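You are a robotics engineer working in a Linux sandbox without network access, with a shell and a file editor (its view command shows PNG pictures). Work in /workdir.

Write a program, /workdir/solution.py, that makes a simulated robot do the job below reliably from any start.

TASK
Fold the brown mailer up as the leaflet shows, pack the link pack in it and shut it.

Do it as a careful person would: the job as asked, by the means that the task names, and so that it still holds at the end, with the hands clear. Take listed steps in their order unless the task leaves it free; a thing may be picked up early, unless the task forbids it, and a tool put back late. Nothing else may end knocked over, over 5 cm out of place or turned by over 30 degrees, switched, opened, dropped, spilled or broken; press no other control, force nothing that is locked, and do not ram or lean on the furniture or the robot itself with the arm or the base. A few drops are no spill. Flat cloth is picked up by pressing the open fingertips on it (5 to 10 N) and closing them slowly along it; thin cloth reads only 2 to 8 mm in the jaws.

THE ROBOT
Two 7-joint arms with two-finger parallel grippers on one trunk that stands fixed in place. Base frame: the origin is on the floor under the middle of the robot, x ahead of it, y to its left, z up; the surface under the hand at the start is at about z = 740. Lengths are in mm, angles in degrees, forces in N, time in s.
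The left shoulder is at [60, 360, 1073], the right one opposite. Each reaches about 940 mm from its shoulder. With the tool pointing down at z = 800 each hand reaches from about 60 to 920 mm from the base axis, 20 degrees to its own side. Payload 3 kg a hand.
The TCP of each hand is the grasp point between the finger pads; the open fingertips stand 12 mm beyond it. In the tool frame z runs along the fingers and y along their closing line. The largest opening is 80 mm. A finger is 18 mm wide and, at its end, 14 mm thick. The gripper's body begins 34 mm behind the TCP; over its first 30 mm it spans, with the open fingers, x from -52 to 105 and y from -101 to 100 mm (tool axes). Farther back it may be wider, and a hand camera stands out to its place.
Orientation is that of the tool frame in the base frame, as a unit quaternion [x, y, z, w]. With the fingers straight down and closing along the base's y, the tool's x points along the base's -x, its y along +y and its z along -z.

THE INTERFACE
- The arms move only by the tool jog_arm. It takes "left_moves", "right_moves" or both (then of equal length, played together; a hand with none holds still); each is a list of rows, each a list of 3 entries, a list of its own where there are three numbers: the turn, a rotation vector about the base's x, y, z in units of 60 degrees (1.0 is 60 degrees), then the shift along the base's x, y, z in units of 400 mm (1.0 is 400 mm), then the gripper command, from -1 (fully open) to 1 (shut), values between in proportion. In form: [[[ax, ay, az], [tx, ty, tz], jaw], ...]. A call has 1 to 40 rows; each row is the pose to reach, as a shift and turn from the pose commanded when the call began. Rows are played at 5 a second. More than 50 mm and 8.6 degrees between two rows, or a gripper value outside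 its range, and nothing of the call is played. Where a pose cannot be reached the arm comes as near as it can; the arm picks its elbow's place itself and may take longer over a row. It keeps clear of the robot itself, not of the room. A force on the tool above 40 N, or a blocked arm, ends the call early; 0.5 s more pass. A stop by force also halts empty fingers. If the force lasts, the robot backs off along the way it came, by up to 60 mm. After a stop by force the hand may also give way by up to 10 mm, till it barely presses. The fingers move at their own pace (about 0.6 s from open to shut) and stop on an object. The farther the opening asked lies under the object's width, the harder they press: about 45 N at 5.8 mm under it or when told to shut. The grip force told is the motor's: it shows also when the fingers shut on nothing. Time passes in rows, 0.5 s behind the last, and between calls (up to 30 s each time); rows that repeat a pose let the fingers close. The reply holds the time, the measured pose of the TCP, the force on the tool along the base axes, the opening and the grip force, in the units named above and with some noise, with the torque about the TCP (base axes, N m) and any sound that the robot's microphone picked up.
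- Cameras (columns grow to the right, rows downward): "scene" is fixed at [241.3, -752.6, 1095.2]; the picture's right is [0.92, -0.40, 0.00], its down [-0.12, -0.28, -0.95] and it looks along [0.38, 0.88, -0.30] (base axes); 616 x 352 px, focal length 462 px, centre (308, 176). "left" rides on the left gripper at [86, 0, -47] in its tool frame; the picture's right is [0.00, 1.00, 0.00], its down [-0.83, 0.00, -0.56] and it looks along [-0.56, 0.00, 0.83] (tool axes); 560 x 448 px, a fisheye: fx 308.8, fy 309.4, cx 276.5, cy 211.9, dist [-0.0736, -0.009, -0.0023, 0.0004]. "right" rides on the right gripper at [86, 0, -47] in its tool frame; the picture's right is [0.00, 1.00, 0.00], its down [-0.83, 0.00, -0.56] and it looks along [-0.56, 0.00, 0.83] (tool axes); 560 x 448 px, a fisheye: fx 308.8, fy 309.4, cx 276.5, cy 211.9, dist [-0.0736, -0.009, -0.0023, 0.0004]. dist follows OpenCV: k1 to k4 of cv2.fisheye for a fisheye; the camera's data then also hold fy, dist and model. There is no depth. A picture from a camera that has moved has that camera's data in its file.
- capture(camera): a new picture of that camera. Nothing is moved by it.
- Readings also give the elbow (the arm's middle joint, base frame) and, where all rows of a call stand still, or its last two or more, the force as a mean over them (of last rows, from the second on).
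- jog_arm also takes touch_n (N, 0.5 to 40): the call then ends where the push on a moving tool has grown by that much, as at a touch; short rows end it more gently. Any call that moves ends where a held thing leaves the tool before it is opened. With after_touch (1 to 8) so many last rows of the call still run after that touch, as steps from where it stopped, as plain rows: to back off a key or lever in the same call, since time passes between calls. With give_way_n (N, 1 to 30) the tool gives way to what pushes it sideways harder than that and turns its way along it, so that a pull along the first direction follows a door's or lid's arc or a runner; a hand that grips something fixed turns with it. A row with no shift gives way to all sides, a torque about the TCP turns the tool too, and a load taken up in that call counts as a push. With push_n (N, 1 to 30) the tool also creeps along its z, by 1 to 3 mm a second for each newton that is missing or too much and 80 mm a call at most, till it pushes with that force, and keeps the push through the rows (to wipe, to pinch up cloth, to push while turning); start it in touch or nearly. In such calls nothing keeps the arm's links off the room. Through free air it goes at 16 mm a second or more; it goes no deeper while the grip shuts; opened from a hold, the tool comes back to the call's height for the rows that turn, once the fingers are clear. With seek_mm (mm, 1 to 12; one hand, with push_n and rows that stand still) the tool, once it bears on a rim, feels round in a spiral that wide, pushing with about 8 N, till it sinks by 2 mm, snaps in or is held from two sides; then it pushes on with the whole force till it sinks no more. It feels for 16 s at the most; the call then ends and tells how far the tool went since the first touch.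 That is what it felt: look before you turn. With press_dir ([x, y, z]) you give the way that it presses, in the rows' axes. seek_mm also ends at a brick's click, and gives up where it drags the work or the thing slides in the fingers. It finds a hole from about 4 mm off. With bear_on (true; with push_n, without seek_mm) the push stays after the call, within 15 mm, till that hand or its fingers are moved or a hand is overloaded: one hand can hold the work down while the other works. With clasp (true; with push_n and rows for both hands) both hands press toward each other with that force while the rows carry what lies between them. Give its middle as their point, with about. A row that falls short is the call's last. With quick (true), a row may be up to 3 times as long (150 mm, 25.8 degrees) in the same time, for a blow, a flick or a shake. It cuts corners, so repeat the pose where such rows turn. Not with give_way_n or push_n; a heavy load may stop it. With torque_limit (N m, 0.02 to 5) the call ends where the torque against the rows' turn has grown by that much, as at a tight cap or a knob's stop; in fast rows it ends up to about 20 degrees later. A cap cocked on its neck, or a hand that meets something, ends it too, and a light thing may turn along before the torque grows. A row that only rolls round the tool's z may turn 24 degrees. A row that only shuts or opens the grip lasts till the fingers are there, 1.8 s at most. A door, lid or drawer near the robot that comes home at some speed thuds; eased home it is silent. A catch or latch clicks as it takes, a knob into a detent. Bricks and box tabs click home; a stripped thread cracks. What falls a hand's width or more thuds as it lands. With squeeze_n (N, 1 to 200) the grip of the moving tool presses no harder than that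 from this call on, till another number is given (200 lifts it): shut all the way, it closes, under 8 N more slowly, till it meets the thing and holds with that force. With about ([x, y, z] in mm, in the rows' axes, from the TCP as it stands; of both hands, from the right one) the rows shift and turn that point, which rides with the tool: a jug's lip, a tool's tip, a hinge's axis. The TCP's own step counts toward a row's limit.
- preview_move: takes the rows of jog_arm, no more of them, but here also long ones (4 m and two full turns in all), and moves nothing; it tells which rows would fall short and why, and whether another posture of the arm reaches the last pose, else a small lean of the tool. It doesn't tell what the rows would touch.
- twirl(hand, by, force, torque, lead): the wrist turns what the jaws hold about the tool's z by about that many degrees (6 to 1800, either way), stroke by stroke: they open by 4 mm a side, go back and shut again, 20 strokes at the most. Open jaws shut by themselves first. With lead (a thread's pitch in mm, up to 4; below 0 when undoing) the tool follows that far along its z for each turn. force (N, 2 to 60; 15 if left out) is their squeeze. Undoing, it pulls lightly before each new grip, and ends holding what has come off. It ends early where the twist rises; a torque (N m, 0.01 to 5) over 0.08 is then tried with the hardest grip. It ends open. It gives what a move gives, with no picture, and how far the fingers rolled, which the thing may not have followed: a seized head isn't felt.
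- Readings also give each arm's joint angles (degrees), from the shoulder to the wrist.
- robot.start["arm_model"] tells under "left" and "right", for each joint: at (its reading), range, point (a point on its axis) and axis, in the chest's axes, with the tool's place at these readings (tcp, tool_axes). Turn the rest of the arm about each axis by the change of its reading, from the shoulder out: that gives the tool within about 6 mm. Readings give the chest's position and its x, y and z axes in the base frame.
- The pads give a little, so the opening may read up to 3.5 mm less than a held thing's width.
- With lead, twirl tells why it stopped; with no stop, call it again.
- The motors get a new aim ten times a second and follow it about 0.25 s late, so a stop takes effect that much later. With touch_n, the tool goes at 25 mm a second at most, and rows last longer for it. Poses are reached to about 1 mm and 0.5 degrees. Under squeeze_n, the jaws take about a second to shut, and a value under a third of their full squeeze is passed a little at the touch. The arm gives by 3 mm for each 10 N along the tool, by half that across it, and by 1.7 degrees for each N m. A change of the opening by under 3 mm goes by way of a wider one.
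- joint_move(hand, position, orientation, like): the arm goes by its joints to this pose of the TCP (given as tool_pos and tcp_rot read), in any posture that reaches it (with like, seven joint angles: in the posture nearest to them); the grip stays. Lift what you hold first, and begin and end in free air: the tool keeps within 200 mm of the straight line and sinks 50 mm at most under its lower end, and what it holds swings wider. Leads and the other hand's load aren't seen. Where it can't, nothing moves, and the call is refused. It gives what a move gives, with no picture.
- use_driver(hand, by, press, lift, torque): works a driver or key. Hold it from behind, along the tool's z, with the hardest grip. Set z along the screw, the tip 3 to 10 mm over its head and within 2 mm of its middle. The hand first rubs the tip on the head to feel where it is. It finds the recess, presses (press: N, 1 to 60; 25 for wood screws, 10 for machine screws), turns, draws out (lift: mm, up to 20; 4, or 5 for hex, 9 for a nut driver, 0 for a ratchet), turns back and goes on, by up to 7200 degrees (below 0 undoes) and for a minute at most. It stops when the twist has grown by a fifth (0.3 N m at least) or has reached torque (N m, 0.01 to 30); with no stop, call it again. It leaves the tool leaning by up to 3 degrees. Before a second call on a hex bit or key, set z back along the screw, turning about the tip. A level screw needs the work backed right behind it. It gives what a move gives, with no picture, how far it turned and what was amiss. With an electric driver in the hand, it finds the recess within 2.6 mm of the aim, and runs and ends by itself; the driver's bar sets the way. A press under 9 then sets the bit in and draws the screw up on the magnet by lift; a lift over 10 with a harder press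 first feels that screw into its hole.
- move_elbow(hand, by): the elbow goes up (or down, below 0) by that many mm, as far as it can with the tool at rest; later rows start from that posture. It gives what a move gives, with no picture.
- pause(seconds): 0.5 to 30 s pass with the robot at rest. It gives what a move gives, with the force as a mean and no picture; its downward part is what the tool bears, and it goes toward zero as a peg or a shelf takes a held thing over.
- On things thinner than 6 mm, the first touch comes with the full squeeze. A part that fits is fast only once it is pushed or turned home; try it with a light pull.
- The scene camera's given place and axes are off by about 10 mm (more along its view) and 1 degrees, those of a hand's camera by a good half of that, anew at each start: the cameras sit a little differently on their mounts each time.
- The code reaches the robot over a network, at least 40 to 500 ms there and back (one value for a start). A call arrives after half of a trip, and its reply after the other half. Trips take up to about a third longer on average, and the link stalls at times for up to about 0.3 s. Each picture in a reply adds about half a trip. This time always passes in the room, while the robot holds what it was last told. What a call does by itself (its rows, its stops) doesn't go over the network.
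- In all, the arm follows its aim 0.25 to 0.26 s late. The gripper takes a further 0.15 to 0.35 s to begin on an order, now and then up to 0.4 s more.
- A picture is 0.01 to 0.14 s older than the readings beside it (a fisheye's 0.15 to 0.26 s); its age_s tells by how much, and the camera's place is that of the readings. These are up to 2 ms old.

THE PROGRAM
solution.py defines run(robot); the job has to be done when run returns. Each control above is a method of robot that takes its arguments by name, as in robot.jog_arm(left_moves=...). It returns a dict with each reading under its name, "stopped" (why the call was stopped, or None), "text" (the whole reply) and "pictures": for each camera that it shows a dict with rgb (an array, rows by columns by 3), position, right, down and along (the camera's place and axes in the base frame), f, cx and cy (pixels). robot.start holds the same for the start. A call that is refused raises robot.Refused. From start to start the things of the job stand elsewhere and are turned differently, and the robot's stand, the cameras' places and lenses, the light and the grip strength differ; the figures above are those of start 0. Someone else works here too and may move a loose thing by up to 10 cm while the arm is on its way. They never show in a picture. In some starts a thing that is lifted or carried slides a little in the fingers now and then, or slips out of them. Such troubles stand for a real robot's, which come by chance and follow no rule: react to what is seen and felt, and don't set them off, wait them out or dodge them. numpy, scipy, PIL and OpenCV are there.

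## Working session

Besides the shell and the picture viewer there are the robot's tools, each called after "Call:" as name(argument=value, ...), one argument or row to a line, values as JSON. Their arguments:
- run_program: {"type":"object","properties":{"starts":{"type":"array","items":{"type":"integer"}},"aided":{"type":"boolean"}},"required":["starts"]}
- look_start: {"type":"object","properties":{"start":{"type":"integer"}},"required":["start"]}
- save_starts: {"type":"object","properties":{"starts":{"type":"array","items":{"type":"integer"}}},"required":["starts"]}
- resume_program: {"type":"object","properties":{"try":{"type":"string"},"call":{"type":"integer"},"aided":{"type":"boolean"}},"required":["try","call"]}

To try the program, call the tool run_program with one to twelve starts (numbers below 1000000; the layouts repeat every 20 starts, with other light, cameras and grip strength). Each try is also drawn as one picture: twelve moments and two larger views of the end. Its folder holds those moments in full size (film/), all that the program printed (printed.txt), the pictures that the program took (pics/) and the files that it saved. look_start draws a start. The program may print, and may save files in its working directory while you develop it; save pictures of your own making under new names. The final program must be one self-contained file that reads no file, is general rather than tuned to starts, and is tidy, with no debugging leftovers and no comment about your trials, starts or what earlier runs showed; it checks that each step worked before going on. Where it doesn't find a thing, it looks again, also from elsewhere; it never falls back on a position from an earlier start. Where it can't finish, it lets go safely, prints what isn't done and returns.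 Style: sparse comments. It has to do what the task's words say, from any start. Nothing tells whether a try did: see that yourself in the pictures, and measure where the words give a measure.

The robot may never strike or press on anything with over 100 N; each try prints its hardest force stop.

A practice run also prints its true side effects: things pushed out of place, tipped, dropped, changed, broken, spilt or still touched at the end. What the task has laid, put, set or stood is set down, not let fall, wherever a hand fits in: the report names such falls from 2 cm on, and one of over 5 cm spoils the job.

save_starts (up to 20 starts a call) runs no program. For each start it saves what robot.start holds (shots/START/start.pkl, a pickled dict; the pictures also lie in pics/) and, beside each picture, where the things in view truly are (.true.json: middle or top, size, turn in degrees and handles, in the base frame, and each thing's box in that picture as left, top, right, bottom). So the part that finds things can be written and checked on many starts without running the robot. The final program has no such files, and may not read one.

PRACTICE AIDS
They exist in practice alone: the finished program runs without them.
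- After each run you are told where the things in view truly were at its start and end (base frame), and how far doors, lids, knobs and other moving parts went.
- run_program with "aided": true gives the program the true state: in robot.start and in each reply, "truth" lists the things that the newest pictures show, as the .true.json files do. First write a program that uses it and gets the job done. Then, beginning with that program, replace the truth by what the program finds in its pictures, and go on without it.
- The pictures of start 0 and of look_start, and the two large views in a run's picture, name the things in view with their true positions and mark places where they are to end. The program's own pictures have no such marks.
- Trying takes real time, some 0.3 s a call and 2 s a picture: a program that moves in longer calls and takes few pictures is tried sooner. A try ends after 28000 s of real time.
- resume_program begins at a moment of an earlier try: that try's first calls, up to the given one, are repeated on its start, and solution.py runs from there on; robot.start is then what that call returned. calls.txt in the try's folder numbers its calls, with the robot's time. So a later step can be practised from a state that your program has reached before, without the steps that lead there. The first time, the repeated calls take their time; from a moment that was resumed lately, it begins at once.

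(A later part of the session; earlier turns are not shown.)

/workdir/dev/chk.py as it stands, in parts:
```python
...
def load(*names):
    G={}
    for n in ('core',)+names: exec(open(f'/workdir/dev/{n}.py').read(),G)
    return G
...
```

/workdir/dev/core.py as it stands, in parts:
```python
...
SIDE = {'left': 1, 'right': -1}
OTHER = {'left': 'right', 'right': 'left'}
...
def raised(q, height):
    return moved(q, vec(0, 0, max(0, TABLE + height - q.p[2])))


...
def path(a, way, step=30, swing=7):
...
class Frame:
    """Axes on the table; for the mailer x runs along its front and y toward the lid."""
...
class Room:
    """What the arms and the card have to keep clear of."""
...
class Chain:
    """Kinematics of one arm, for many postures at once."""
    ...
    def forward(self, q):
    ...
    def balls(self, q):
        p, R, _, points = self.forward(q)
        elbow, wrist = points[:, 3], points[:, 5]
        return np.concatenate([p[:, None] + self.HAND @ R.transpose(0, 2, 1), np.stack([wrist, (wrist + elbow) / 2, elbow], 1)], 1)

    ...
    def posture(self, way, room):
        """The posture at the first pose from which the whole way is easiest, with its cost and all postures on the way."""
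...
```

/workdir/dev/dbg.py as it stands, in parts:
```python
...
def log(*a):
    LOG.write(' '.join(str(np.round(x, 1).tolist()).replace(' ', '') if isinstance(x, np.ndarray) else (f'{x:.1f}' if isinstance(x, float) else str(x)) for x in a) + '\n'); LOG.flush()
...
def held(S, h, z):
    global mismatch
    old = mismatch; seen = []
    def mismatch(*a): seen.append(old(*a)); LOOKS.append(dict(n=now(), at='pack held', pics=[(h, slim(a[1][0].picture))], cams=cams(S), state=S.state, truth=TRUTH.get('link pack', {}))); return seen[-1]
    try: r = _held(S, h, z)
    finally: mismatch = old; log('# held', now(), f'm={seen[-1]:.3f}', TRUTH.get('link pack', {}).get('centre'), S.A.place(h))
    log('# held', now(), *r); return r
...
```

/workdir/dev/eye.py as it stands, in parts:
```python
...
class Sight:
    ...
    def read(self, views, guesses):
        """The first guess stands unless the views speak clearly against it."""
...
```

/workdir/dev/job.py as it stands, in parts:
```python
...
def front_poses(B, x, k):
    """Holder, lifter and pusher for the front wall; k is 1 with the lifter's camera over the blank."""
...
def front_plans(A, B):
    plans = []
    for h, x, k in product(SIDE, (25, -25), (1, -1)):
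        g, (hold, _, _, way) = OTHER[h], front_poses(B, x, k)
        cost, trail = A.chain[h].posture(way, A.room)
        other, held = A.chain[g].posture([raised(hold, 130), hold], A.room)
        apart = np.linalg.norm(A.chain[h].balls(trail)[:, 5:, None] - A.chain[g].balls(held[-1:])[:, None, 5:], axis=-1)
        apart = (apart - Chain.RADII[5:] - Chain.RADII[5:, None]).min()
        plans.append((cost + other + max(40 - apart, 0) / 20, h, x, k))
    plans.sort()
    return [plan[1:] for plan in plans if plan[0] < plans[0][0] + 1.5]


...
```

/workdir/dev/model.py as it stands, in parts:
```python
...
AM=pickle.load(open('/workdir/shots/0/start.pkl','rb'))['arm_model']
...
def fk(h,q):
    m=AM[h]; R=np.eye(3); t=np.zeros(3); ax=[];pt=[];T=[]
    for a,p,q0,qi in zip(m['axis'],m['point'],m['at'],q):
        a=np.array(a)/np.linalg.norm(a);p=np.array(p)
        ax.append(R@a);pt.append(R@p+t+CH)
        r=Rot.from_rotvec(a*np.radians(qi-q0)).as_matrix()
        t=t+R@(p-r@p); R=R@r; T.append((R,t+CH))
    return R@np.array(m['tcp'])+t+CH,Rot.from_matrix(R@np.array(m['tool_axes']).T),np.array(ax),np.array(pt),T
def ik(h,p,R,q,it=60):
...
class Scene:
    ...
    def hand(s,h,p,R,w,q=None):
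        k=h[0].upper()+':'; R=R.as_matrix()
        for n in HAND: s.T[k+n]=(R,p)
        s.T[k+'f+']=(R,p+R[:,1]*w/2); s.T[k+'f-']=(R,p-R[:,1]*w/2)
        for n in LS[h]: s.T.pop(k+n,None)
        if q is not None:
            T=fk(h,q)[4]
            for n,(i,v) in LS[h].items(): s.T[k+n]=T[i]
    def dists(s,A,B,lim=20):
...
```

```bash
cd /workdir && cat dev/model.py | head -150
```

```text
"""Offline geometric model (mm, table top z=740): two arms + blank. Kinematics and distances only."""
import numpy as np, mujoco, pickle, cv2
from scipy.spatial.transform import Rotation as Rot
from scipy.spatial import ConvexHull
AM=pickle.load(open('/workdir/shots/0/start.pkl','rb'))['arm_model']
CH=np.array([0,0,1073.1])
def fk(h,q):
    m=AM[h]; R=np.eye(3); t=np.zeros(3); ax=[];pt=[];T=[]
    for a,p,q0,qi in zip(m['axis'],m['point'],m['at'],q):
        a=np.array(a)/np.linalg.norm(a);p=np.array(p)
        ax.append(R@a);pt.append(R@p+t+CH)
        r=Rot.from_rotvec(a*np.radians(qi-q0)).as_matrix()
        t=t+R@(p-r@p); R=R@r; T.append((R,t+CH))
    return R@np.array(m['tcp'])+t+CH,Rot.from_matrix(R@np.array(m['tool_axes']).T),np.array(ax),np.array(pt),T
def ik(h,p,R,q,it=60):
    q=np.array(q,float); lo,hi=np.array(AM[h]['range']).T; mid=(lo+hi)/2; half=(hi-lo)/2
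    for _ in range(it):
        pp,RR,ax,pt,_=fk(h,q)
        e=np.r_[(p-pp)/300,(R*RR.inv()).as_rotvec()]
        n=np.linalg.norm(e)
        if n<1e-4: break
        if n>0.2: e*=0.2/n
        J=np.vstack([np.cross(ax,pp-pt).T/300,ax.T]); W=np.diag(1/(1+20*np.abs((q-mid)/half)**12))
        q=np.clip(q+np.degrees(W@J.T@np.linalg.solve(J@W@J.T+1e-4*np.eye(6),e)),lo,hi)
    return q,n
def prism(poly): return np.array([(x,y,z) for x,y in poly for z in(-1.5,1.5)],float)
def mir(P,s): return [(s*x,y) for x,y in P]
def rect(a,b,c,d): return [(a,c),(b,c),(b,d),(a,d)]
PAN={'base':(None,None,None,rect(-83.3,83.3,-51.5,51.5)),
 'front wall':('base',(0,-51.5),(-1,0),rect(-80,80,-99.5,-51.5)),
 'back wall':('base',(0,51.5),(1,0),rect(-80,80,51.5,99.4)),
 'lid':('back wall',(0,99.4),(1,0),rect(-72,72,99.4,199)),
 'tuck flap':('lid',(0,199),(1,0),[(-67,199),(67,199),(67,221),(64,231),(57,238),(47,241),(-47,241),(-57,238),(-64,231),(-67,221)])}
for n,s in(('left',-1),('right',1)):
    E=[(80,54.3),(123,54.3),(127,58),(127,81),(103,95),(80,97)]
    PAN[n+' back ear']=('back wall',(s*80,76),(0,-s),mir(E,s))
    PAN[n+' front ear']=('front wall',(s*80,-76),(0,-s),[(x,-y) for x,y in mir(E,s)])
    PAN[n+' outer wall']=('base',(s*83.3,0),(0,-s),mir(rect(83.3,131.3,-53,53),s))
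    PAN[n+' wall top']=(n+' outer wall',(s*131.3,0),(0,-s),mir(rect(131.3,138.1,-49,49),s))
    PAN[n+' inner wall']=(n+' wall top',(s*138.1,0),(0,-s),mir([(138.1,-49),(184,-46),(184,46),(138.1,49)],s))
    PAN[n+' lid wing']=('lid',(s*72,148),(0,-s),mir([(72,102),(80,104),(92,113),(103,128),(111,143),(111,179),(72,191)],s))
def box(x0,x1,y0,y1,z0,z1): return np.array([(x,y,z) for x in(x0,x1) for y in(y0,y1) for z in(z0,z1)],float)
def cyl(a,b,r,r2=None):
    a,b=np.array(a,float),np.array(b,float); d=(b-a)/np.linalg.norm(b-a); u=np.cross(d,[.3,.5,.81]); u/=np.linalg.norm(u); v=np.cross(d,u)
    t=np.linspace(0,2*np.pi,14)[:-1]; c=np.outer(np.cos(t),u)+np.outer(np.sin(t),v)
    return np.vstack([a+c*r,b+c*(r2 or r)])
HAND={'body':np.vstack([box(-19,19,-96,95,-34,-35),box(-22,22,-102,101,-44,-45),box(-27,27,-100,98,-90,-100),box(-15,15,-100,100,-110,-122),cyl((0,0,-92),(0,0,-107),32)]),
 'bbox':box(-52,-24,-19,19,-78,-43),
 'cam':Rot.from_euler('y',-34,degrees=True).apply(box(-11,11,-12,12,-22,0))+(86,0,-47),
 'stalk':cyl((92,0,-62),(30,0,-100),7),
 'l7':cyl((0,0,-107),(0,0,-160),45),
 'bulge':np.vstack([box(10,50,-40,-20,-158,-112),box(45,70,-75,-50,-145,-115)])}
FING=np.vstack([box(-9,9,0,14,-5,12.3),box(-10.5,10.5,0,26,-40,-28)])
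def link_shapes(h):
    m=AM[h]; P=np.array(m['point']); A=np.array(m['axis']); tcp=np.array(m['tcp']); up=-np.array(m['tool_axes'][2])
    f=P[4]-P[3]; f/=np.linalg.norm(f); s=A[5]
    return {'l6a':(5,cyl(tcp+up*160,tcp+up*262,48)),'l6b':(5,cyl(P[5]-s*50,P[5]+s*30,50)),
      'l5':(4,np.vstack([cyl(P[5]+s*25,P[5]+s*115,52,42),cyl(P[4]-f*200+s*10,P[4]-f*190+s*10,55)])),
      'l4':(3,cyl(P[3],P[4]-f*200,65,58)),'el':(3,cyl(P[3]-A[3]*85,P[3]+A[3]*85,60)),'up':(2,cyl(P[0],P[2],62))}
LS={h:link_shapes(h) for h in AM}
SH={}
for n,v in PAN.items(): SH['c:'+n]=prism(v[3])
SH['c:pack']=box(-47.5,47.5,-26,26,-15,15)
SH['o:leaflet']=np.array([(x,y,z) for x in(-210,210) for y,z in((0,0),(190,0),(190,262))],float); SH['o:pack']=box(-47.5,47.5,-26,26,0,30); SH['o:wall']=box(0,1200,0,50,0,900)
SH['t:table']=box(0,1000,-900,600,700,740)
for h in AM:
    for n,v in HAND.items(): SH[h[0].upper()+':'+n]=v
    SH[h[0].upper()+':f+']=FING; SH[h[0].upper()+':f-']=FING*(1,-1,1)
    for n,(i,v) in LS[h].items(): SH[h[0].upper()+':'+n]=v
NAMES=list(SH); IDX={n:i for i,n in enumerate(NAMES)}
xml='<mujoco><asset>'+''.join(f'<mesh name="m{i}" vertex="{" ".join(map(str,(SH[n]/1000).ravel()))}"/>' for i,n in enumerate(NAMES))+'</asset><worldbody>'+''.join(f'<body mocap="true"><geom type="mesh" mesh="m{i}"/></body>' for i in range(len(NAMES)))+'</worldbody></mujoco>'
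M=mujoco.MjModel.from_xml_string(xml); D=mujoco.MjData(M)
FACES={n:ConvexHull(v) for n,v in SH.items()}
def card_T(ang,R0=np.eye(3),t0=np.array([0,0,741.5])):
    T={'base':(R0,t0)}
    for n,(par,pv,ax,_) in PAN.items():
        if par:
            r=Rot.from_rotvec(np.array([*ax,0])*np.radians(ang.get(n,0))).as_matrix(); p=np.array([*pv,0.]); R,t=T[par]
            T[n]=(R@r,t+R@(p-r@p))
    return T
def expand(a):
    K={'fw':['front wall'],'bw':['back wall'],'lid':['lid'],'tf':['tuck flap']}
    for k,n in dict(fe='front ear',be='back ear',ow='outer wall',wt='wall top',iw='inner wall',W='lid wing').items():
        K['l'+k]=['left '+n];K['r'+k]=['right '+n];K[k]=['left '+n,'right '+n]
    return {n:v for k,v in a.items() for n in K.get(k,[k])}
def exact(A,B):
    from scipy.optimize import nnls
    c=A.mean(0); X=np.c_[(A-c).T,-(B-c).T]; W=1e4
    E=np.zeros((2,X.shape[1])); E[0,:len(A)]=W; E[1,len(A):]=W
    x=nnls(np.vstack([X,E]),np.r_[0,0,0,W,W],maxiter=2000)[0]
    return float(np.linalg.norm(X@x))
class Scene:
    def __init__(s): s.T={'t:table':(np.eye(3),np.zeros(3))}
    def card(s,ang,c=(470,0),yaw=90,R=None,z=741.5):
        for n,v in card_T(expand(ang),Rot.from_euler('z',yaw,degrees=True).as_matrix() if R is None else R,np.array([c[0],c[1],z])).items(): s.T['c:'+n]=v
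    def pack(s,p,R): s.T['c:pack']=(R.as_matrix(),np.array(p,float))
    def hand(s,h,p,R,w,q=None):
        k=h[0].upper()+':'; R=R.as_matrix()
        for n in HAND: s.T[k+n]=(R,p)
        s.T[k+'f+']=(R,p+R[:,1]*w/2); s.T[k+'f-']=(R,p-R[:,1]*w/2)
        for n in LS[h]: s.T.pop(k+n,None)
        if q is not None:
            T=fk(h,q)[4]
            for n,(i,v) in LS[h].items(): s.T[k+n]=T[i]
    def dists(s,A,B,lim=20):
        for n,(R,t) in s.T.items():
            i=IDX[n]; D.mocap_pos[i]=t/1000; mujoco.mju_mat2Quat(D.mocap_quat[i],np.ascontiguousarray(R).ravel())
        mujoco.mj_kinematics(M,D); out=[]
        for a in s.T:
            if a.startswith(A):
                for b in s.T:
                    if b.startswith(B):
                        i,j=IDX[a],IDX[b]
                        if np.linalg.norm(D.geom_xpos[i]-D.geom_xpos[j])>M.geom_rbound[i]+M.geom_rbound[j]+lim/1000: continue
                        d=mujoco.mj_geomDistance(M,D,i,j,lim/1000,None)*1000
                        if abs(d)<1e-6: d=exact(SH[a]@s.T[a][0].T+s.T[a][1],SH[b]@s.T[b][0].T+s.T[b][1])
                        if d<lim-1e-6: out.append((round(d,1),a,b))
        return sorted(out)
    def draw(s,az,el,c=(470,0,800),scale=1.3,W=480,H=400,text=''):
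        a,e=np.radians([az,el]); v=np.array([np.cos(a)*np.cos(e),np.sin(a)*np.cos(e),np.sin(e)]); r=np.array([-np.sin(a),np.cos(a),0]); u=np.cross(v,r)
        im=np.full((H,W,3),235,np.uint8); Z=np.full((H,W),-1e9); ID=np.zeros((H,W),int); L=v*0.7+u*0.6+r*0.35
        for n,(R,t) in s.T.items():
            P=SH[n]@R.T+t-c; S=np.c_[W/2+P@r*scale,H/2-P@u*scale,P@v]; hull=FACES[n]
            col=np.array({'c':(90,160,210),'t':(170,120,80),'o':(230,230,230),'L':(190,235,190),'R':(200,200,250)}[n[0]] if n!='c:pack' else (170,50,130),float)*(0.5 if n[2:] in('cam','bbox','stalk') else 0.75 if n[2:] in('f+','f-') else 1)
            for f,eq in zip(hull.simplices,hull.equations):
                nn=R@eq[:3]
                if nn@v<1e-3: continue
                q=S[f]; x0,y0=np.maximum(q[:,:2].min(0).astype(int),0); x1,y1=np.minimum(q[:,:2].max(0).astype(int)+2,(W,H))
                if x0>=x1 or y0>=y1: continue
                m=np.zeros((y1-y0,x1-x0),np.uint8); cv2.fillConvexPoly(m,np.round((q[:,:2]-(x0,y0))*16).astype(np.int32),1,8,4)
                X,Y=np.meshgrid(np.arange(x0,x1),np.arange(y0,y1)); z=np.clip(q[0,2]-((X-q[0,0])*(nn@r)-(Y-q[0,1])*(nn@u))/scale/(nn@v),q[:,2].min(),q[:,2].max())
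                k=(m>0)&(z>Z[y0:y1,x0:x1]); Z[y0:y1,x0:x1][k]=z[k]; im[y0:y1,x0:x1][k]=col*(0.55+0.45*np.clip(nn@L,0,1)); ID[y0:y1,x0:x1][k]=IDX[n]+1
        e=(ID!=np.roll(ID,1,0))|(ID!=np.roll(ID,1,1)); im[e]//=2
        cv2.putText(im,text,(3,13),0,.45,(0,0,200),1); return im
def grid(ims,cols,path='/workdir/dev/t.png'):
    ims=list(ims)
    while len(ims)%cols: ims.append(ims[0]*0)
    cv2.imwrite(path,np.vstack([np.hstack(ims[i:i+cols]) for i in range(0,len(ims),cols)]))
def from_hist(r,ang=None):
    S=Scene(); T={t['name'].replace('brown mailer ',''):t for t in r.get('truth',[])}; ang={} if ang is None else ang
    ang.update({k:v['now'] for k,v in T.items() if 'now' in v})
    if 'brown mailer' in T:
        m=T['brown mailer']; R=None
        if m['tilt']>1:
            K=[k for k in T if k in PAN and 'pivot' in T[k]]; C=card_T(ang,t0=np.zeros(3))
            A=np.array([C[k][0]@np.array([*PAN[k][2],0.]) for k in K]); Bv=np.array([T[k]['axis'] for k in K]); R=Rot.align_vectors(Bv,A)[0].as_matrix()
        S.card(ang,m['centre'],m['yaw'],R,max(741.5,m['centre'][2]))
    if 'link pack' in T: S.pack(T['link pack']['centre'],Rot.from_euler('z',T['link pack']['yaw'],degrees=True))
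    for h in AM: S.hand(h,np.array(r[h+'_tool_pos']),Rot.from_quat(r[h+'_tcp_rot']),r[h+'_grip_width'],r[h+'_joint angles'])
    return S
```

```bash
cd /workdir && python3 - <<'E'
import pickle,numpy as np
np.set_printoptions(precision=1,suppress=True,linewidth=200)
H=pickle.load(open('runs/059_start42/hist.pkl','rb'))
for i in (58,59,60,61,62,95,96,97,98,99,102,103,104,105):
    r=H[i]; print(i,r['tag'],r.get('stopped'),'\n  R',r['right_tool_pos'],r['right_joint angles'],'\n  L',r['left_tool_pos'],r['left_joint angles'], '\n  ',{k:np.round(v,1).tolist() for k,v in r['kw'].items() if k in('position','like')})
E
```

```text
58 joint_move None 
  R [439.7, -370.0, 1030.2] [-1.4, -17.3, 0.0, 141.3, -0.2, 71.3, -1.2] 
  L [439.9, 209.9, 1109.8] [-13.4, -14.5, 29.0, 124.1, 12.0, 90.2, 11.3] 
   {'position': [440.0, -370.0, 1030.0], 'like': [-1.4, -17.4, 0.0, 141.4, -0.4, 71.0, -1.2]}
59 joint_move None 
  R [440.2, -369.9, 1030.2] [-1.4, -17.2, 0.0, 141.2, -0.2, 71.2, -1.1] 
  L [444.9, 21.5, 869.8] [7.8, 44.2, 42.7, 97.2, -26.9, 94.5, 11.4] 
   {'position': [444.8, 21.8, 870.0], 'like': [6.1, 45.3, 45.0, 97.1, -28.2, 95.0, 12.3]}
60 refused None 
  R [440.2, -369.9, 1030.2] [-1.4, -17.2, 0.0, 141.2, -0.2, 71.2, -1.1] 
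  L [444.9, 21.5, 869.8] [7.8, 44.2, 42.7, 97.2, -26.9, 94.5, 11.4] 
   {'position': [191.8, -164.4, 844.1], 'like': [18.9, 5.3, 30.0, 155.0, 7.2, 65.9, -16.8]}
61 joint_move None 
  R [-19.1, -157.2, 873.7] [31.0, 40.6, 61.3, 142.6, -9.7, 92.7, -2.8] 
  L [444.9, 21.7, 870.0] [7.7, 44.1, 42.8, 97.3, -26.8, 94.3, 11.1] 
   {'position': [-19.2, -157.3, 873.4], 'like': [30.2, 41.4, 62.0, 142.7, -10.3, 92.5, -2.2]}
62 joint_move None 
  R [306.5, 112.6, 882.6] [16.5, 20.5, 44.9, 130.3, -22.9, 36.8, -51.2] 
  L [444.8, 21.6, 870.1] [7.7, 44.1, 42.8, 97.3, -26.8, 94.3, 11.1] 
   {'position': [306.7, 112.3, 882.5], 'like': [16.3, 20.5, 45.0, 130.4, -22.9, 36.6, -51.1]}
95 jog_arm None 
  R [340.5, 68.6, 777.7] [128.6, 66.4, -60.1, 118.5, 26.8, 51.0, -76.2] 
  L [446.3, 22.2, 757.7] [12.0, 55.0, 36.2, 95.1, -31.4, 84.8, 12.9] 
   {}
96 jog_arm None 
  R [341.0, 68.7, 908.1] [137.7, 57.4, -75.0, 121.9, 19.2, 60.2, -80.0] 
  L [446.3, 22.3, 757.7] [12.0, 55.0, 36.2, 95.1, -31.4, 84.8, 12.9] 
   {}
97 joint_move stopped (right hand): the force on the tool passed its limit at 40 N (the readings are from after the stop) (hand on the other arm); the commanded pose is now the measured one 
  R [325.1, -16.4, 855.3] [130.1, 47.5, -68.1, 129.4, 19.4, 63.4, -73.7] 
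  L [445.7, 22.1, 758.3] [12.5, 55.3, 36.0, 94.3, -31.0, 85.8, 12.6] 
   {'position': [100.4, -199.5, 861.0], 'like': [98.2, 4.4, -40.4, 160.6, 19.7, 77.4, -47.6]}
98 jog_arm None 
  R [325.2, -16.2, 855.5] [130.1, 47.6, -68.1, 129.4, 19.4, 63.5, -73.7] 
  L [445.6, 22.3, 758.3] [12.4, 55.3, 36.0, 94.4, -31.0, 85.8, 12.5] 
   {}
99 jog_arm None 
  R [319.0, 13.2, 894.3] [131.7, 45.4, -70.9, 124.4, 16.3, 70.0, -71.8] 
  L [445.7, 22.3, 758.3] [12.4, 55.3, 36.0, 94.4, -31.0, 85.8, 12.5] 
   {}
102 jog_arm None 
  R [320.0, 13.4, 926.9] [134.6, 43.6, -75.3, 123.8, 14.2, 73.4, -72.3] 
  L [465.8, -3.3, 795.5] [15.2, 55.4, 36.4, 86.5, -29.2, 92.3, 11.0] 
   {}
103 refused None 
  R [320.0, 13.4, 926.9] [134.6, 43.6, -75.3, 123.8, 14.2, 73.4, -72.3] 
  L [465.8, -3.3, 795.5] [15.2, 55.4, 36.4, 86.5, -29.2, 92.3, 11.0] 
   {'position': [155.7, -325.0, 843.5], 'like': [107.9, 26.1, -45.6, 162.0, 1.0, 77.6, -33.8]}
104 joint_move None 
  R [87.3, -205.3, 897.7] [103.4, -3.5, -47.5, 161.6, 16.5, 84.6, -42.9] 
  L [465.8, -3.3, 795.5] [15.2, 55.4, 36.4, 86.5, -29.2, 92.3, 11.0] 
   {'position': [87.3, -205.1, 897.5], 'like': [96.5, -3.2, -40.5, 161.6, 16.9, 84.6, -43.4]}
105 joint_move None 
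  R [440.0, -369.8, 1030.5] [-0.7, -17.3, -0.6, 141.2, -0.5, 71.3, -1.2] 
  L [465.8, -3.3, 795.5] [15.2, 55.4, 36.4, 86.5, -29.2, 92.3, 11.0] 
   {'position': [440.0, -370.0, 1030.0], 'like': [-1.4, -17.4, 0.0, 141.4, -0.4, 71.0, -1.2]}
```

```bash
cd /workdir && python3 - <<'E'
import pickle,numpy as np
np.set_printoptions(precision=1,suppress=True,linewidth=200)
H=pickle.load(open('runs/059_start42/hist.pkl','rb'))
for i in list(range(14,52))+list(range(62,97)):
    r=H[i]
    if r['tag']!='capture': print(i,r['tag'][:5],'R',np.round(r['right_tool_pos']),np.round(r['right_joint angles']),np.round(r['right_elbow']),'L',np.round(r['left_elbow']))
E
```

```text
14 joint R [400.   8. 964.] [  6.   1.  46. 136. -32.  45. -74.] [ 113. -294. 1390.] L [  42.  304. 1395.]
16 joint R [ 440. -370. 1030.] [ -2. -18.   0. 142.  -0.  71.  -1.] [  42. -362. 1400.] L [  42.  304. 1395.]
17 joint R [ 440. -370. 1030.] [ -2. -18.   0. 142.  -0.  71.  -1.] [  42. -362. 1400.] L [ 311.  270. 1258.]
18 joint R [ 192. -163.  844.] [ 25.   5.  24. 155.   7.  66. -16.] [ 140. -286. 1380.] L [ 314.  270. 1256.]
19 joint R [306. 116. 883.] [ 17.  21.  45. 130. -24.  37. -49.] [ 205. -256. 1346.] L [ 314.  271. 1260.]
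22 jog_a R [307. 116. 883.] [ 17.  21.  45. 130. -23.  37. -49.] [ 205. -256. 1346.] L [ 340.  252. 1208.]
23 jog_a R [309. 117. 812.] [ 24.  31.  36. 128. -33.  30. -44.] [ 240. -228. 1311.] L [ 340.  252. 1208.]
24 jog_a R [320. 101. 755.] [ 27.  37.  28. 127. -40.  24. -41.] [ 267. -212. 1279.] L [ 340.  252. 1208.]
25 jog_a R [320. 101. 752.] [ 27.  38.  28. 127. -40.  24. -40.] [ 264. -209. 1280.] L [ 340.  252. 1208.]
26 jog_a R [320. 101. 754.] [ 27.  38.  28. 127. -40.  24. -40.] [ 264. -210. 1284.] L [ 340.  252. 1208.]
27 jog_a R [320. 101. 753.] [ 27.  38.  28. 127. -40.  24. -40.] [ 264. -210. 1284.] L [ 341.  252. 1201.]
28 jog_a R [320. 101. 754.] [ 27.  38.  28. 127. -40.  24. -40.] [ 264. -210. 1284.] L [ 341.  252. 1199.]
31 jog_a R [323.  96. 754.] [ 26.  37.  28. 127. -40.  24. -41.] [ 266. -213. 1282.] L [ 340.  248. 1203.]
32 jog_a R [323.  96. 753.] [ 26.  37.  28. 127. -40.  24. -41.] [ 266. -213. 1282.] L [ 340.  248. 1203.]
33 jog_a R [323.  96. 754.] [ 27.  37.  27. 128. -39.  23. -42.] [ 264. -211. 1280.] L [ 340.  248. 1203.]
34 jog_a R [323.  96. 754.] [ 27.  37.  27. 128. -39.  23. -42.] [ 264. -211. 1280.] L [ 340.  248. 1203.]
35 jog_a R [323.  96. 756.] [ 28.  36.  26. 128. -37.  22. -44.] [ 260. -211. 1284.] L [ 342.  251. 1200.]
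36 jog_a R [323.  95. 756.] [ 28.  36.  26. 128. -37.  22. -44.] [ 260. -211. 1284.] L [ 342.  251. 1200.]
37 jog_a R [323.  94. 756.] [ 30.  36.  25. 128. -35.  22. -45.] [ 254. -207. 1286.] L [ 342.  251. 1200.]
38 jog_a R [323.  94. 756.] [ 30.  36.  25. 128. -35.  22. -45.] [ 254. -208. 1285.] L [ 342.  251. 1200.]
39 jog_a R [323.  94. 755.] [ 30.  36.  25. 128. -35.  22. -46.] [ 258. -204. 1288.] L [ 342.  251. 1200.]
40 jog_a R [324.  94. 755.] [ 30.  36.  25. 128. -35.  21. -46.] [ 258. -204. 1288.] L [ 342.  251. 1200.]
41 jog_a R [338.  77. 781.] [ 116.   47.  -54.  127.   66.   42. -114.] [   8.  -92. 1258.] L [ 342.  251. 1200.]
42 jog_a R [310. 112. 782.] [ 118.   47.  -53.  124.   64.   42. -108.] [  -6.  -98. 1252.] L [ 342.  251. 1200.]
45 jog_a R [310. 113. 782.] [ 118.   47.  -53.  124.   64.   42. -108.] [  -6.  -98. 1252.] L [ 342.  251. 1200.]
46 jog_a R [312. 112. 833.] [ 123.   42.  -60.  126.   57.   45. -105.] [ -12. -119. 1279.] L [ 342.  251. 1200.]
47 jog_a R [311. 112. 833.] [ 123.   42.  -60.  126.   57.   45. -105.] [ -13. -119. 1279.] L [ 342.  251. 1200.]
48 jog_a R [312. 112. 832.] [ 123.   43.  -60.  126.   58.   46. -105.] [ -14. -116. 1278.] L [ 333.  237. 1198.]
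49 jog_a R [312. 112. 931.] [135.  35. -76. 127.  46.  53. -98.] [ -24. -165. 1324.] L [ 333.  237. 1198.]
50 joint R [  81. -123.  900.] [ 97.  -8. -41. 162.  34.  73. -57.] [ 114. -336. 1394.] L [ 333.  237. 1198.]
51 joint R [ 440. -370. 1030.] [ -1. -17.  -0. 141.  -1.  71.  -1.] [  40. -361. 1401.] L [ 333.  237. 1198.]
62 joint R [306. 113. 883.] [ 16.  20.  45. 130. -23.  37. -51.] [ 201. -257. 1351.] L [ 314.  269. 1257.]
65 jog_a R [307. 112. 882.] [ 16.  20.  45. 130. -23.  37. -51.] [ 201. -257. 1351.] L [ 341.  253. 1204.]
66 jog_a R [308. 114. 812.] [ 24.  30.  36. 128. -34.  30. -44.] [ 239. -229. 1311.] L [ 341.  253. 1204.]
67 jog_a R [320.  98. 755.] [ 27.  37.  28. 127. -40.  24. -41.] [ 261. -212. 1281.] L [ 341.  253. 1204.]
68 jog_a R [320.  97. 752.] [ 28.  37.  28. 127. -41.  24. -40.] [ 266. -213. 1282.] L [ 341.  253. 1204.]
69 jog_a R [320.  97. 752.] [ 28.  37.  28. 127. -41.  24. -40.] [ 266. -213. 1282.] L [ 341.  253. 1204.]
70 jog_a R [320.  97. 752.] [ 28.  37.  28. 127. -41.  24. -40.] [ 266. -213. 1282.] L [ 344.  251. 1198.]
71 jog_a R [320.  97. 752.] [ 28.  37.  28. 127. -41.  24. -40.] [ 266. -213. 1282.] L [ 342.  252. 1203.]
74 jog_a R [324.  93. 753.] [ 27.  37.  28. 128. -41.  24. -41.] [ 262. -214. 1282.] L [ 342.  252. 1203.]
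75 jog_a R [324.  93. 753.] [ 27.  37.  28. 128. -41.  24. -41.] [ 262. -214. 1282.] L [ 342.  252. 1203.]
76 jog_a R [324.  93. 753.] [ 26.  37.  28. 128. -41.  24. -42.] [ 266. -212. 1281.] L [ 342.  252. 1203.]
77 jog_a R [324.  93. 753.] [ 26.  37.  28. 128. -41.  24. -42.] [ 266. -212. 1281.] L [ 342.  252. 1203.]
78 jog_a R [324.  92. 753.] [ 26.  37.  28. 128. -41.  23. -42.] [ 266. -212. 1281.] L [ 342.  252. 1203.]
79 jog_a R [324.  92. 753.] [ 26.  37.  28. 128. -41.  23. -42.] [ 264. -216. 1281.] L [ 342.  252. 1203.]
80 jog_a R [324.  92. 753.] [ 27.  36.  27. 128. -39.  23. -43.] [ 261. -212. 1284.] L [ 342.  252. 1203.]
81 jog_a R [324.  91. 753.] [ 27.  36.  27. 128. -39.  23. -43.] [ 261. -212. 1284.] L [ 342.  252. 1203.]
82 jog_a R [324.  91. 753.] [ 27.  36.  27. 128. -39.  22. -43.] [ 261. -212. 1284.] L [ 342.  252. 1203.]
83 jog_a R [324.  91. 753.] [ 27.  36.  27. 128. -39.  22. -43.] [ 262. -212. 1285.] L [ 342.  252. 1203.]
84 jog_a R [334.  79. 788.] [ 108.   38.  -46.  129.   55.   35. -110.] [  43. -114. 1286.] L [ 341.  251. 1199.]
85 jog_a R [311. 107. 782.] [ 110.   40.  -44.  126.   54.   35. -104.] [  30. -110. 1278.] L [ 343.  253. 1202.]
88 jog_a R [373.  32. 778.] [126.  65. -60. 123.  27.  45. -80.] [ -62.  -72. 1165.] L [ 338.  252. 1197.]
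89 jog_a R [374.  31. 776.] [126.  65. -60. 124.  27.  44. -80.] [ -62.  -70. 1168.] L [ 338.  252. 1197.]
90 jog_a R [374.  30. 776.] [126.  65. -60. 124.  27.  44. -80.] [ -59.  -72. 1169.] L [ 338.  252. 1197.]
91 jog_a R [375.  29. 775.] [126.  66. -60. 124.  29.  44. -81.] [ -64.  -71. 1164.] L [ 338.  252. 1197.]
92 jog_a R [375.  29. 774.] [126.  66. -60. 124.  29.  44. -81.] [ -62.  -72. 1164.] L [ 338.  252. 1197.]
93 jog_a R [376.  28. 773.] [126.  66. -60. 124.  29.  44. -81.] [ -59.  -74. 1164.] L [ 338.  252. 1197.]
94 jog_a R [377.  27. 770.] [126.  66. -60. 124.  29.  44. -81.] [ -62.  -71. 1163.] L [ 338.  252. 1197.]
95 jog_a R [340.  69. 778.] [129.  66. -60. 118.  27.  51. -76.] [ -76.  -76. 1162.] L [ 338.  252. 1197.]
96 jog_a R [341.  69. 908.] [138.  57. -75. 122.  19.  60. -80.] [ -92. -114. 1225.] L [ 338.  252. 1197.]
```

View /workdir/runs/059_start42/film.png

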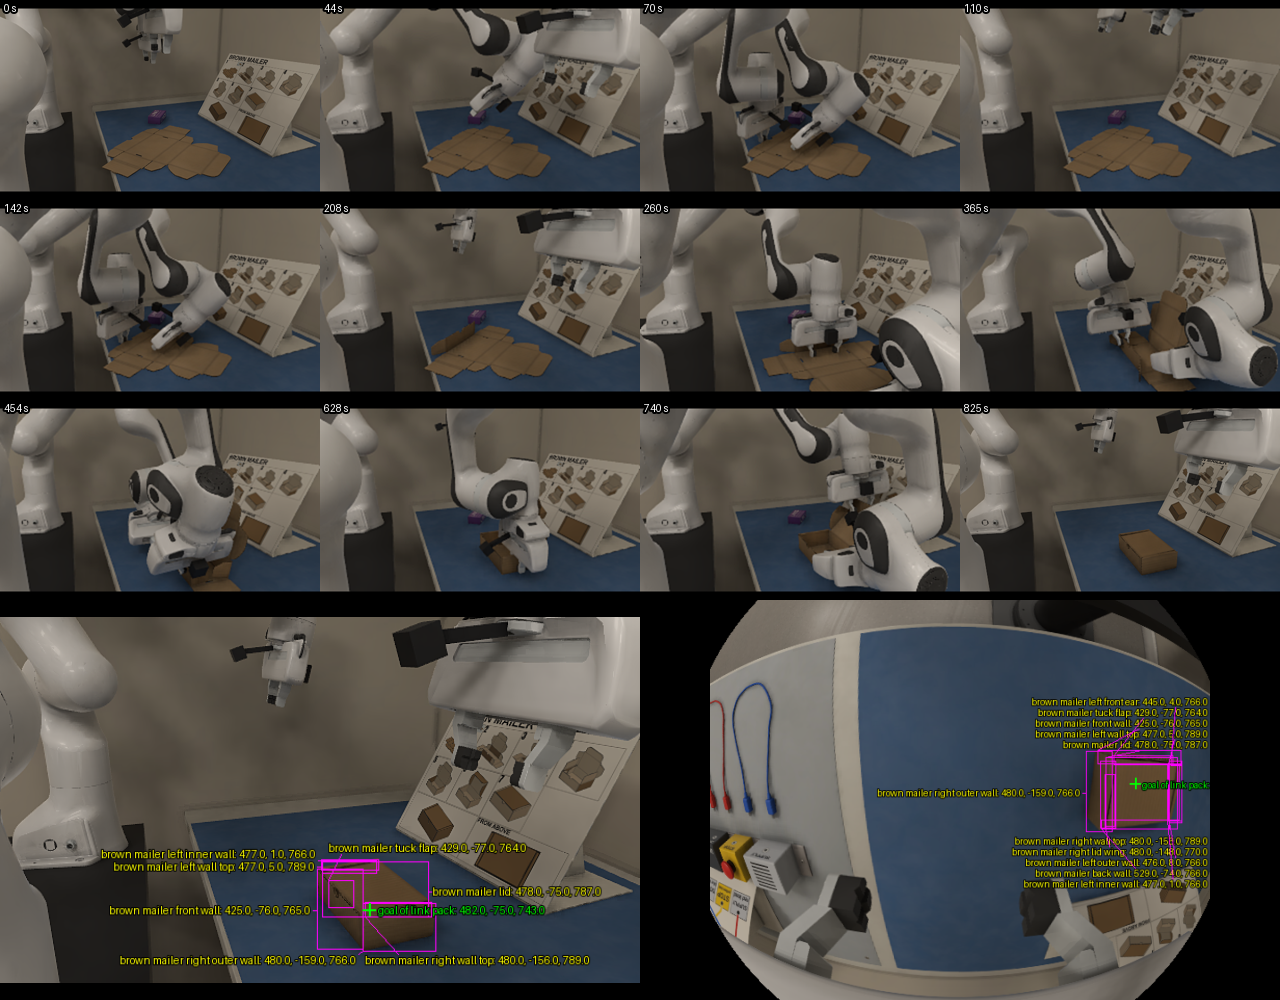

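```bash
cd /workdir && cat > dev/near.py <<'E'
import sys,glob,pickle; sys.path.insert(0,'/workdir/dev')
import os; os.environ['OMP_NUM_THREADS']=os.environ['OPENBLAS_NUM_THREADS']='1'
from model import *
def one(run):
    H=pickle.load(open(run+'/hist.pkl','rb')); S=Scene(); out=[]; L={}
    for l in open(run+'/log.txt'):
        w=l.split()
        if l.startswith('  ') and w[0].isdigit(): L[int(w[0])]=w[2]
    for i in range(1,len(H)):
        r,o=H[i],H[i-1]
        if r['tag'] not in('joint_move','jog_arm'): continue
        for h in AM: S.hand(h,np.array(r[h+'_tool_pos']),Rot.from_quat(r[h+'_tcp_rot']),r[h+'_grip_width'],r[h+'_joint angles'])
        if r['tag']=='joint_move':
            h=r['kw']['hand']; a=np.array(o[h+'_joint angles']); b=np.array(r[h+'_joint angles']); best=(99,)
            for q in np.linspace(a,b,int(abs(b-a).max()/3)+3)[1:-1]:
                p,R=fk(h,q)[:2]; S.hand(h,p,R,r[h+'_grip_width'],q); d=S.dists('L','R',40)[:1]
                if d and d[0]<best: best=d[0]
            if best[0]<25: out.append(f'fly {i} {L.get(i)} {best}')
            like=np.array(r['kw']['like'])
            if abs(like-b).max()>12: out.append(f'posture {i} {L.get(i)} off {abs(like-b).max():.0f}')
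        else:
            for h in AM:
                rows=r['kw'].get(h+'_moves') or []; q=np.array(o[h+'_joint angles'])
                for k in np.linspace(0,1,2)[1:]:
                    for w in rows[:-1:2]:
                        p=np.array(o[h+'_tool_pos'])+np.array(w[1])*400; R=Rot.from_rotvec(np.array(w[0])*60,degrees=True)*Rot.from_quat(o[h+'_tcp_rot']); q,e=ik(h,p,R,q,4)
                q,e=ik(h,np.array(r[h+'_tool_pos']),Rot.from_quat(r[h+'_tcp_rot']),q,10)
                dev=np.linalg.norm(fk(h,q)[3][3]-fk(h,r[h+'_joint angles'])[3][3])
                if dev>30: out.append(f'elbow {i} {L.get(i)} {h} {dev:.0f} gap {S.dists("L","R",60)[:1]}')
    return os.path.basename(run)+'\n'+''.join('   '+x+'\n' for x in out)
if __name__=='__main__':
    from multiprocessing import Pool
    runs=[r for a in sys.argv[1:] for r in sorted(glob.glob('/workdir/runs/'+a+'*'))]
    with Pool(os.cpu_count()) as p: print(''.join(p.map(one,runs,1)))
E
nproc; time python3 dev/near.py 053 054 059
```

```text
2
053_start1
053_start11
   fly 19 raise_front:100 (9.9, 'L:cam', 'R:bulge')
   elbow 108 raise_back:248 left 45 gap []
053_start14
   elbow 99 raise_back:248 left 52 gap []
   elbow 222 slip_under:193<roll_side:334 left 30 gap []
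053_start17
053_start2
   fly 19 raise_front:100 (0.9, 'L:bulge', 'R:l6a')
   fly 20 raise_front:100 (-15.5, 'L:body', 'R:body')
   fly 44 withdraw:543 (-22.3, 'L:l4', 'R:bulge')
   fly 54 raise_front:100 (0.2, 'L:bulge', 'R:l6a')
   fly 55 raise_front:100 (-11.7, 'L:body', 'R:body')
   elbow 79 prise:74<raise_front:113 right 234 gap [(7.3, 'L:l4', 'R:l6a')]
   fly 88 withdraw:543 (-15.4, 'L:l4', 'R:l6a')
   fly 89 withdraw:543 (13.8, 'L:l4', 'R:l6a')
   elbow 128 raise_front:120 left 81 gap []
   posture 134 take_front:175<raise_back:220 off 16
   elbow 180 raise_back:248 left 49 gap []
053_start4
   fly 18 raise_front:100 (24.8, 'L:bulge', 'R:l6a')
   fly 19 raise_front:100 (9.0, 'L:cam', 'R:bulge')
   fly 36 withdraw:543 (24.1, 'L:l4', 'R:body')
   fly 46 raise_front:100 (23.5, 'L:bulge', 'R:l6a')
   fly 47 raise_front:100 (7.1, 'L:cam', 'R:bulge')
   fly 84 raise_front:120 (23.7, 'L:bulge', 'R:body')
   elbow 95 take_front:181<raise_back:220 left 64 gap []
   elbow 261 slip_under:193<roll_side:334 left 51 gap []
   posture 268 roll_side:343 off 14
053_start7
   elbow 101 raise_back:248 left 40 gap []
053_start8
   posture 14 survey:19 off 14
   elbow 226 slip_under:193<roll_side:334 left 55 gap []
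   posture 233 roll_side:343 off 50
054_start12
   elbow 105 raise_back:248 left 34 gap []
054_start15
054_start18
   elbow 103 raise_back:248 left 39 gap []
054_start19
   elbow 141 raise_back:248 left 47 gap []
054_start22
   fly 20 raise_front:100 (2.1, 'L:bulge', 'R:l6a')
   fly 21 raise_front:100 (-14.3, 'L:body', 'R:body')
   elbow 43 prise:74<raise_front:113 right 279 gap [(9.1, 'L:l4', 'R:l6a')]
   fly 52 withdraw:545 (-16.8, 'L:l4', 'R:l6a')
   fly 63 raise_front:100 (-35.1, 'L:bulge', 'R:l6a')
   fly 64 raise_front:100 (16.7, 'L:l4', 'R:l6a')
   elbow 85 prise:74<raise_front:113 right 227 gap [(4.9, 'L:l4', 'R:l6a')]
   fly 100 raise_front:120 (1.0, 'L:l4', 'R:bulge')
   elbow 152 raise_back:248 left 49 gap []
054_start3
   elbow 141 raise_back:248 left 47 gap []
054_start5
   elbow 103 raise_back:248 left 38 gap []
054_start6
   elbow 102 raise_back:248 left 37 gap []
054_start9
   elbow 102 raise_back:248 left 45 gap []
059_start23
   elbow 99 raise_back:249 left 48 gap []
059_start24
   fly 18 raise_front:100 (8.1, 'L:cam', 'R:bulge')
   elbow 66 take_front:182<raise_back:221 left 62 gap []
   elbow 107 raise_back:249 left 43 gap []
   posture 212 inspect:269<roll_side:367 off 22
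   elbow 230 slip_under:194<roll_side:340 left 62 gap []
059_start26
   elbow 102 raise_back:249 left 38 gap []
059_start29
   elbow 138 raise_back:249 left 49 gap []
059_start37
059_start38
   elbow 103 raise_back:249 left 39 gap []
059_start39
   elbow 105 raise_back:249 left 50 gap []
059_start42
   fly 18 raise_front:100 (2.0, 'L:bulge', 'R:l6a')
   fly 19 raise_front:100 (-12.6, 'L:body', 'R:body')
   elbow 41 prise:74<raise_front:114 right 281 gap [(15.1, 'L:l4', 'R:l6a')]
   fly 50 withdraw:559 (-18.9, 'L:l4', 'R:l6a')
   fly 61 raise_front:100 (-34.9, 'L:bulge', 'R:l6a')
   fly 62 raise_front:100 (17.1, 'L:l4', 'R:l6a')
   elbow 84 prise:74<raise_front:114 right 244 gap [(8.0, 'L:l4', 'R:l6a')]
   fly 97 raise_front:121 (0.9, 'L:l4', 'R:bulge')
   posture 97 raise_front:121 off 43
   fly 104 withdraw:559 (-13.3, 'L:l4', 'R:l6a')
   posture 113 take_front:176<raise_back:221 off 42
   elbow 159 raise_back:249 left 47 gap []
   posture 198 take_front:176<hold_for:260 off 14

real	1m19.049s
user	2m26.227s
sys	0m0.362s
```

```bash
cd /workdir && cat > dev/plans.py <<'E'
import sys,pickle; sys.path.insert(0,'/workdir/dev')
import os; os.environ['OMP_NUM_THREADS']=os.environ['OPENBLAS_NUM_THREADS']='1'
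import model as MD, numpy as np
from scipy.spatial.transform import Rotation as Rot
from itertools import product
LAY=pickle.load(open('/workdir/dev/layouts.pkl','rb')); LEFTY=[403,402,462,463,404,500,457,501,463,408,511,405,465,404,404,412,410,407,456,457]
G={}; exec(compile(''.join(open(f'/workdir/dev/{n}.py').read() for n in('core','eye','job')),'sol','exec'),G); globals().update({k:v for k,v in G.items() if not k.startswith('__')})
def one(i):
    L=LAY[i]; start=pickle.load(open(f'/workdir/shots/{i}/start.pkl','rb')); C={h:Chain(h,start) for h in SIDE}; room=Room(); room.leaflet=Frame(*L['leaflet']); room.pack=Frame(*L['pack']); room.edge=L['edge']-10; room.outboard['left']=LEFTY[i]+100
    B=Frame(*L['mailer']); S=MD.Scene(); out=[]
    for h,x,k in product(SIDE,(25,-25),(1,-1)):
        g,(hold,_,_,way)=OTHER[h],front_poses(B,x,k)
        cost,trail=C[h].posture(way,room); other,held=C[g].posture([raised(hold,130),hold],room)
        if cost+other>8: continue
        apart=np.linalg.norm(C[h].balls(trail)[:,5:,None]-C[g].balls(held[-1:])[:,None,5:],axis=-1); apart=(apart-Chain.RADII[5:]-Chain.RADII[5:,None]).min()
        S.hand(g,*MD.fk(g,held[-1])[:2],80,held[-1]); best=(99,)
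        for q in trail:
            S.hand(h,*MD.fk(h,q)[:2],0,q); d=[d for d in S.dists('L','R',99) if d[1][2] in 'leu' or d[2][2] in 'leu'][:1]
            if d: best=min(best,d[0])
        yl,yr=(trail,held)[h!='left'],(trail,held)[h=='left']
        cross=C['left'].forward(yl)[3][:,5,1].min()-C['right'].forward(yr)[3][:,5,1].max()
        out.append((cost+other+max(40-apart,0)/20,f'{h[0]} x{x} k{k} cost {cost:.2f}+{other:.2f} apart {apart:.0f} cross {cross:.0f} j2min {trail[:,1].min():.0f} j6min {trail[:,5].min():.0f} true {best}'))
    return f'{i} {np.round(L["mailer"])}\n'+''.join(f'   {c:.2f} {s}\n' for c,s in sorted(out)[:int(os.environ.get("N",4))])
if __name__=='__main__':
    from multiprocessing import Pool
    with Pool(2) as p: print(''.join(p.map(one,[int(a) for a in sys.argv[1:]] or range(20),1)))
E
N=8 python3 dev/plans.py 2 4 11; N=1 python3 dev/plans.py | paste - - 
```

```text
2 [ 409.   27. -142.]
   4.73 r x25 k1 cost 1.09+0.08 apart -31 cross -129 j2min 21 j6min 25 true (-4.5, 'L:l4', 'R:l6a')
   5.74 l x-25 k-1 cost 5.70+0.04 apart 82 cross 275 j2min -10 j6min -29 true (17.7, 'L:l7', 'R:cam')
   6.07 r x25 k-1 cost 2.43+0.08 apart -31 cross -101 j2min 17 j6min 20 true (-4.5, 'L:l4', 'R:l6a')
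   6.57 l x25 k-1 cost 6.51+0.05 apart 66 cross 232 j2min -11 j6min -31 true (18.4, 'L:l7', 'R:cam')
   7.44 r x-25 k1 cost 1.19+0.14 apart -82 cross -187 j2min 29 j6min 31 true (-80.7, 'L:l4', 'R:l6a')
   8.32 r x-25 k-1 cost 2.56+0.14 apart -72 cross -162 j2min 24 j6min 26 true (-80.1, 'L:l4', 'R:l6a')
4 [ 422.  -69. -118.]
   0.99 r x25 k1 cost 0.66+0.19 apart 37 cross -5 j2min -4 j6min 11 true (31.6, 'L:cam', 'R:l7')
   2.56 r x25 k-1 cost 2.23+0.19 apart 37 cross 15 j2min -3 j6min 3 true (18.5, 'L:cam', 'R:l7')
   3.34 l x25 k-1 cost 3.33+0.01 apart 60 cross 164 j2min 4 j6min -13 true (18.5, 'L:l7', 'R:cam')
   3.91 l x-25 k-1 cost 3.89+0.01 apart 82 cross 240 j2min 1 j6min -17 true (17.7, 'L:l7', 'R:cam')
   5.39 r x-25 k1 cost 0.77+0.34 apart -46 cross -86 j2min 6 j6min 16 true (-15.2, 'L:l4', 'R:bulge')
   6.63 r x-25 k-1 cost 2.02+0.34 apart -46 cross -63 j2min 5 j6min 9 true (-6.9, 'L:l4', 'R:l6a')
   7.71 l x25 k1 cost 7.70+0.01 apart 60 cross 173 j2min 4 j6min -33 true (31.7, 'L:l7', 'R:cam')
11 [ 415.  -59. -107.]
   0.80 r x25 k1 cost 0.71+0.09 apart 75 cross 52 j2min -8 j6min 10 true (31.7, 'L:cam', 'R:l7')
   1.13 l x25 k1 cost 1.11+0.02 apart 59 cross 109 j2min 7 j6min 9 true (31.7, 'L:l7', 'R:cam')
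   2.57 l x-25 k1 cost 2.57+0.01 apart 82 cross 189 j2min 1 j6min 5 true (32.4, 'L:l7', 'R:cam')
   2.70 l x25 k-1 cost 2.68+0.02 apart 59 cross 121 j2min 6 j6min -7 true (18.5, 'L:l7', 'R:cam')
   2.81 r x25 k-1 cost 2.72+0.09 apart 75 cross 63 j2min -6 j6min -2 true (18.6, 'L:cam', 'R:l7')
   3.29 r x-25 k1 cost 0.79+0.20 apart -6 cross -34 j2min 2 j6min 14 true (19.9, 'L:l4', 'R:bulge')
   3.37 l x-25 k-1 cost 3.36+0.01 apart 82 cross 214 j2min 0 j6min -13 true (17.8, 'L:l7', 'R:cam')
   4.81 r x-25 k-1 cost 2.31+0.20 apart -6 cross -18 j2min 1 j6min 3 true (17.8, 'L:cam', 'R:l7')

0 [512. -82. 119.]	   0.69 l x-25 k-1 cost 0.06+0.62 apart 63 cross 180 j2min 50 j6min 49 true (17.8, 'L:l7', 'R:cam')
1 [ 491. -103. -124.]	   2.13 l x25 k-1 cost 2.12+0.01 apart 56 cross 196 j2min 17 j6min -1 true (18.1, 'L:l7', 'R:cam')
2 [ 409.   27. -142.]	   4.73 r x25 k1 cost 1.09+0.08 apart -31 cross -129 j2min 21 j6min 25 true (-4.5, 'L:l4', 'R:l6a')
3 [ 502.   66. -177.]	   0.73 l x25 k-1 cost 0.44+0.29 apart 47 cross 181 j2min 3 j6min 10 true (18.4, 'L:l7', 'R:cam')
4 [ 422.  -69. -118.]	   0.99 r x25 k1 cost 0.66+0.19 apart 37 cross -5 j2min -4 j6min 11 true (31.6, 'L:cam', 'R:l7')
5 [ 530.  -34. -170.]	   0.49 l x-25 k-1 cost 0.45+0.04 apart 63 cross 212 j2min 18 j6min 13 true (17.6, 'L:l7', 'R:cam')
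6 [ 472.  -36. -135.]	   3.76 l x-25 k-1 cost 3.74+0.02 apart 82 cross 276 j2min 2 j6min -19 true (17.7, 'L:l7', 'R:cam')
7 [ 560.   83. -148.]	   2.69 l x25 k-1 cost 2.53+0.16 apart 82 cross 258 j2min 3 j6min -13 true (18.5, 'L:l7', 'R:cam')
8 [411. -36.  32.]	   1.32 r x-25 k-1 cost 0.27+1.05 apart 42 cross 238 j2min 4 j6min 13 true (17.5, 'L:cam', 'R:l7')
9 [422. -45. 169.]	   0.77 l x-25 k-1 cost 0.44+0.26 apart 39 cross 187 j2min 10 j6min 11 true (17.7, 'L:l7', 'R:cam')
10 [456.  94. 178.]	   1.51 l x-25 k1 cost 0.89+0.62 apart 42 cross 190 j2min 3 j6min 9 true (32.3, 'L:l7', 'R:cam')
11 [ 415.  -59. -107.]	   0.80 r x25 k1 cost 0.71+0.09 apart 75 cross 52 j2min -8 j6min 10 true (31.7, 'L:cam', 'R:l7')
12 [515. -56.  48.]	   0.44 r x25 k-1 cost 0.04+0.40 apart 80 cross 228 j2min 29 j6min 32 true (3.5, 'L:l5', 'R:l5')
13 [512. -30. -72.]	   1.31 l x-25 k1 cost 0.44+0.14 apart 25 cross 56 j2min 18 j6min 25 true (15.2, 'L:l5', 'R:l5')
14 [414. -41.   9.]	   1.06 r x25 k-1 cost 0.71+0.35 apart 50 cross 237 j2min 4 j6min 6 true (18.5, 'L:cam', 'R:l7')
15 [607.  -3. 154.]	   0.49 l x25 k-1 cost 0.04+0.45 apart 56 cross 219 j2min 28 j6min 31 true (18.4, 'L:l7', 'R:cam')
16 [ 464. -106. -148.]	   2.63 l x-25 k-1 cost 2.61+0.02 apart 75 cross 271 j2min 9 j6min -12 true (17.7, 'L:l7', 'R:cam')
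17 [ 598.  -18. -131.]	   1.79 l x-25 k-1 cost 1.75+0.04 apart 82 cross 289 j2min 20 j6min -5 true (17.6, 'L:l7', 'R:cam')
18 [521. -39. 167.]	   0.28 l x-25 k-1 cost 0.07+0.21 apart 60 cross 214 j2min 22 j6min 20 true (17.8, 'L:l7', 'R:cam')
19 [479.   0.  94.]	   0.15 r x-25 k-1 cost 0.07+0.08 apart 78 cross 147 j2min 41 j6min 39 true (-14.1, 'L:l5', 'R:l5')
	
```

```bash
cd /workdir && mkdir -p dev/v059 && cp dev/core.py dev/eye.py dev/job.py dev/v059/ && python3 - <<'E'
import pickle,re
print(pickle.load(open('shots/0/start.pkl','rb'))['arm_model']['left']['range'])
s=open('dev/job.py').read()
s=s.replace("plans.append((cost + other + max(40 - apart, 0) / 20, h, x, k))","plans.append((cost + other + max(40 - apart, 0) / 20 + max(-apart, 0) / 10, h, x, k))")
open('dev/job.py','w').write(s)
E
UPTO=1 ./mkd
```

```text
[[-164.0, 164.0], [-99.0, 99.0], [-164.0, 164.0], [6.0, 174.0], [-164.0, 164.0], [-33.0, 179.0], [-209.0, 119.0]]
```

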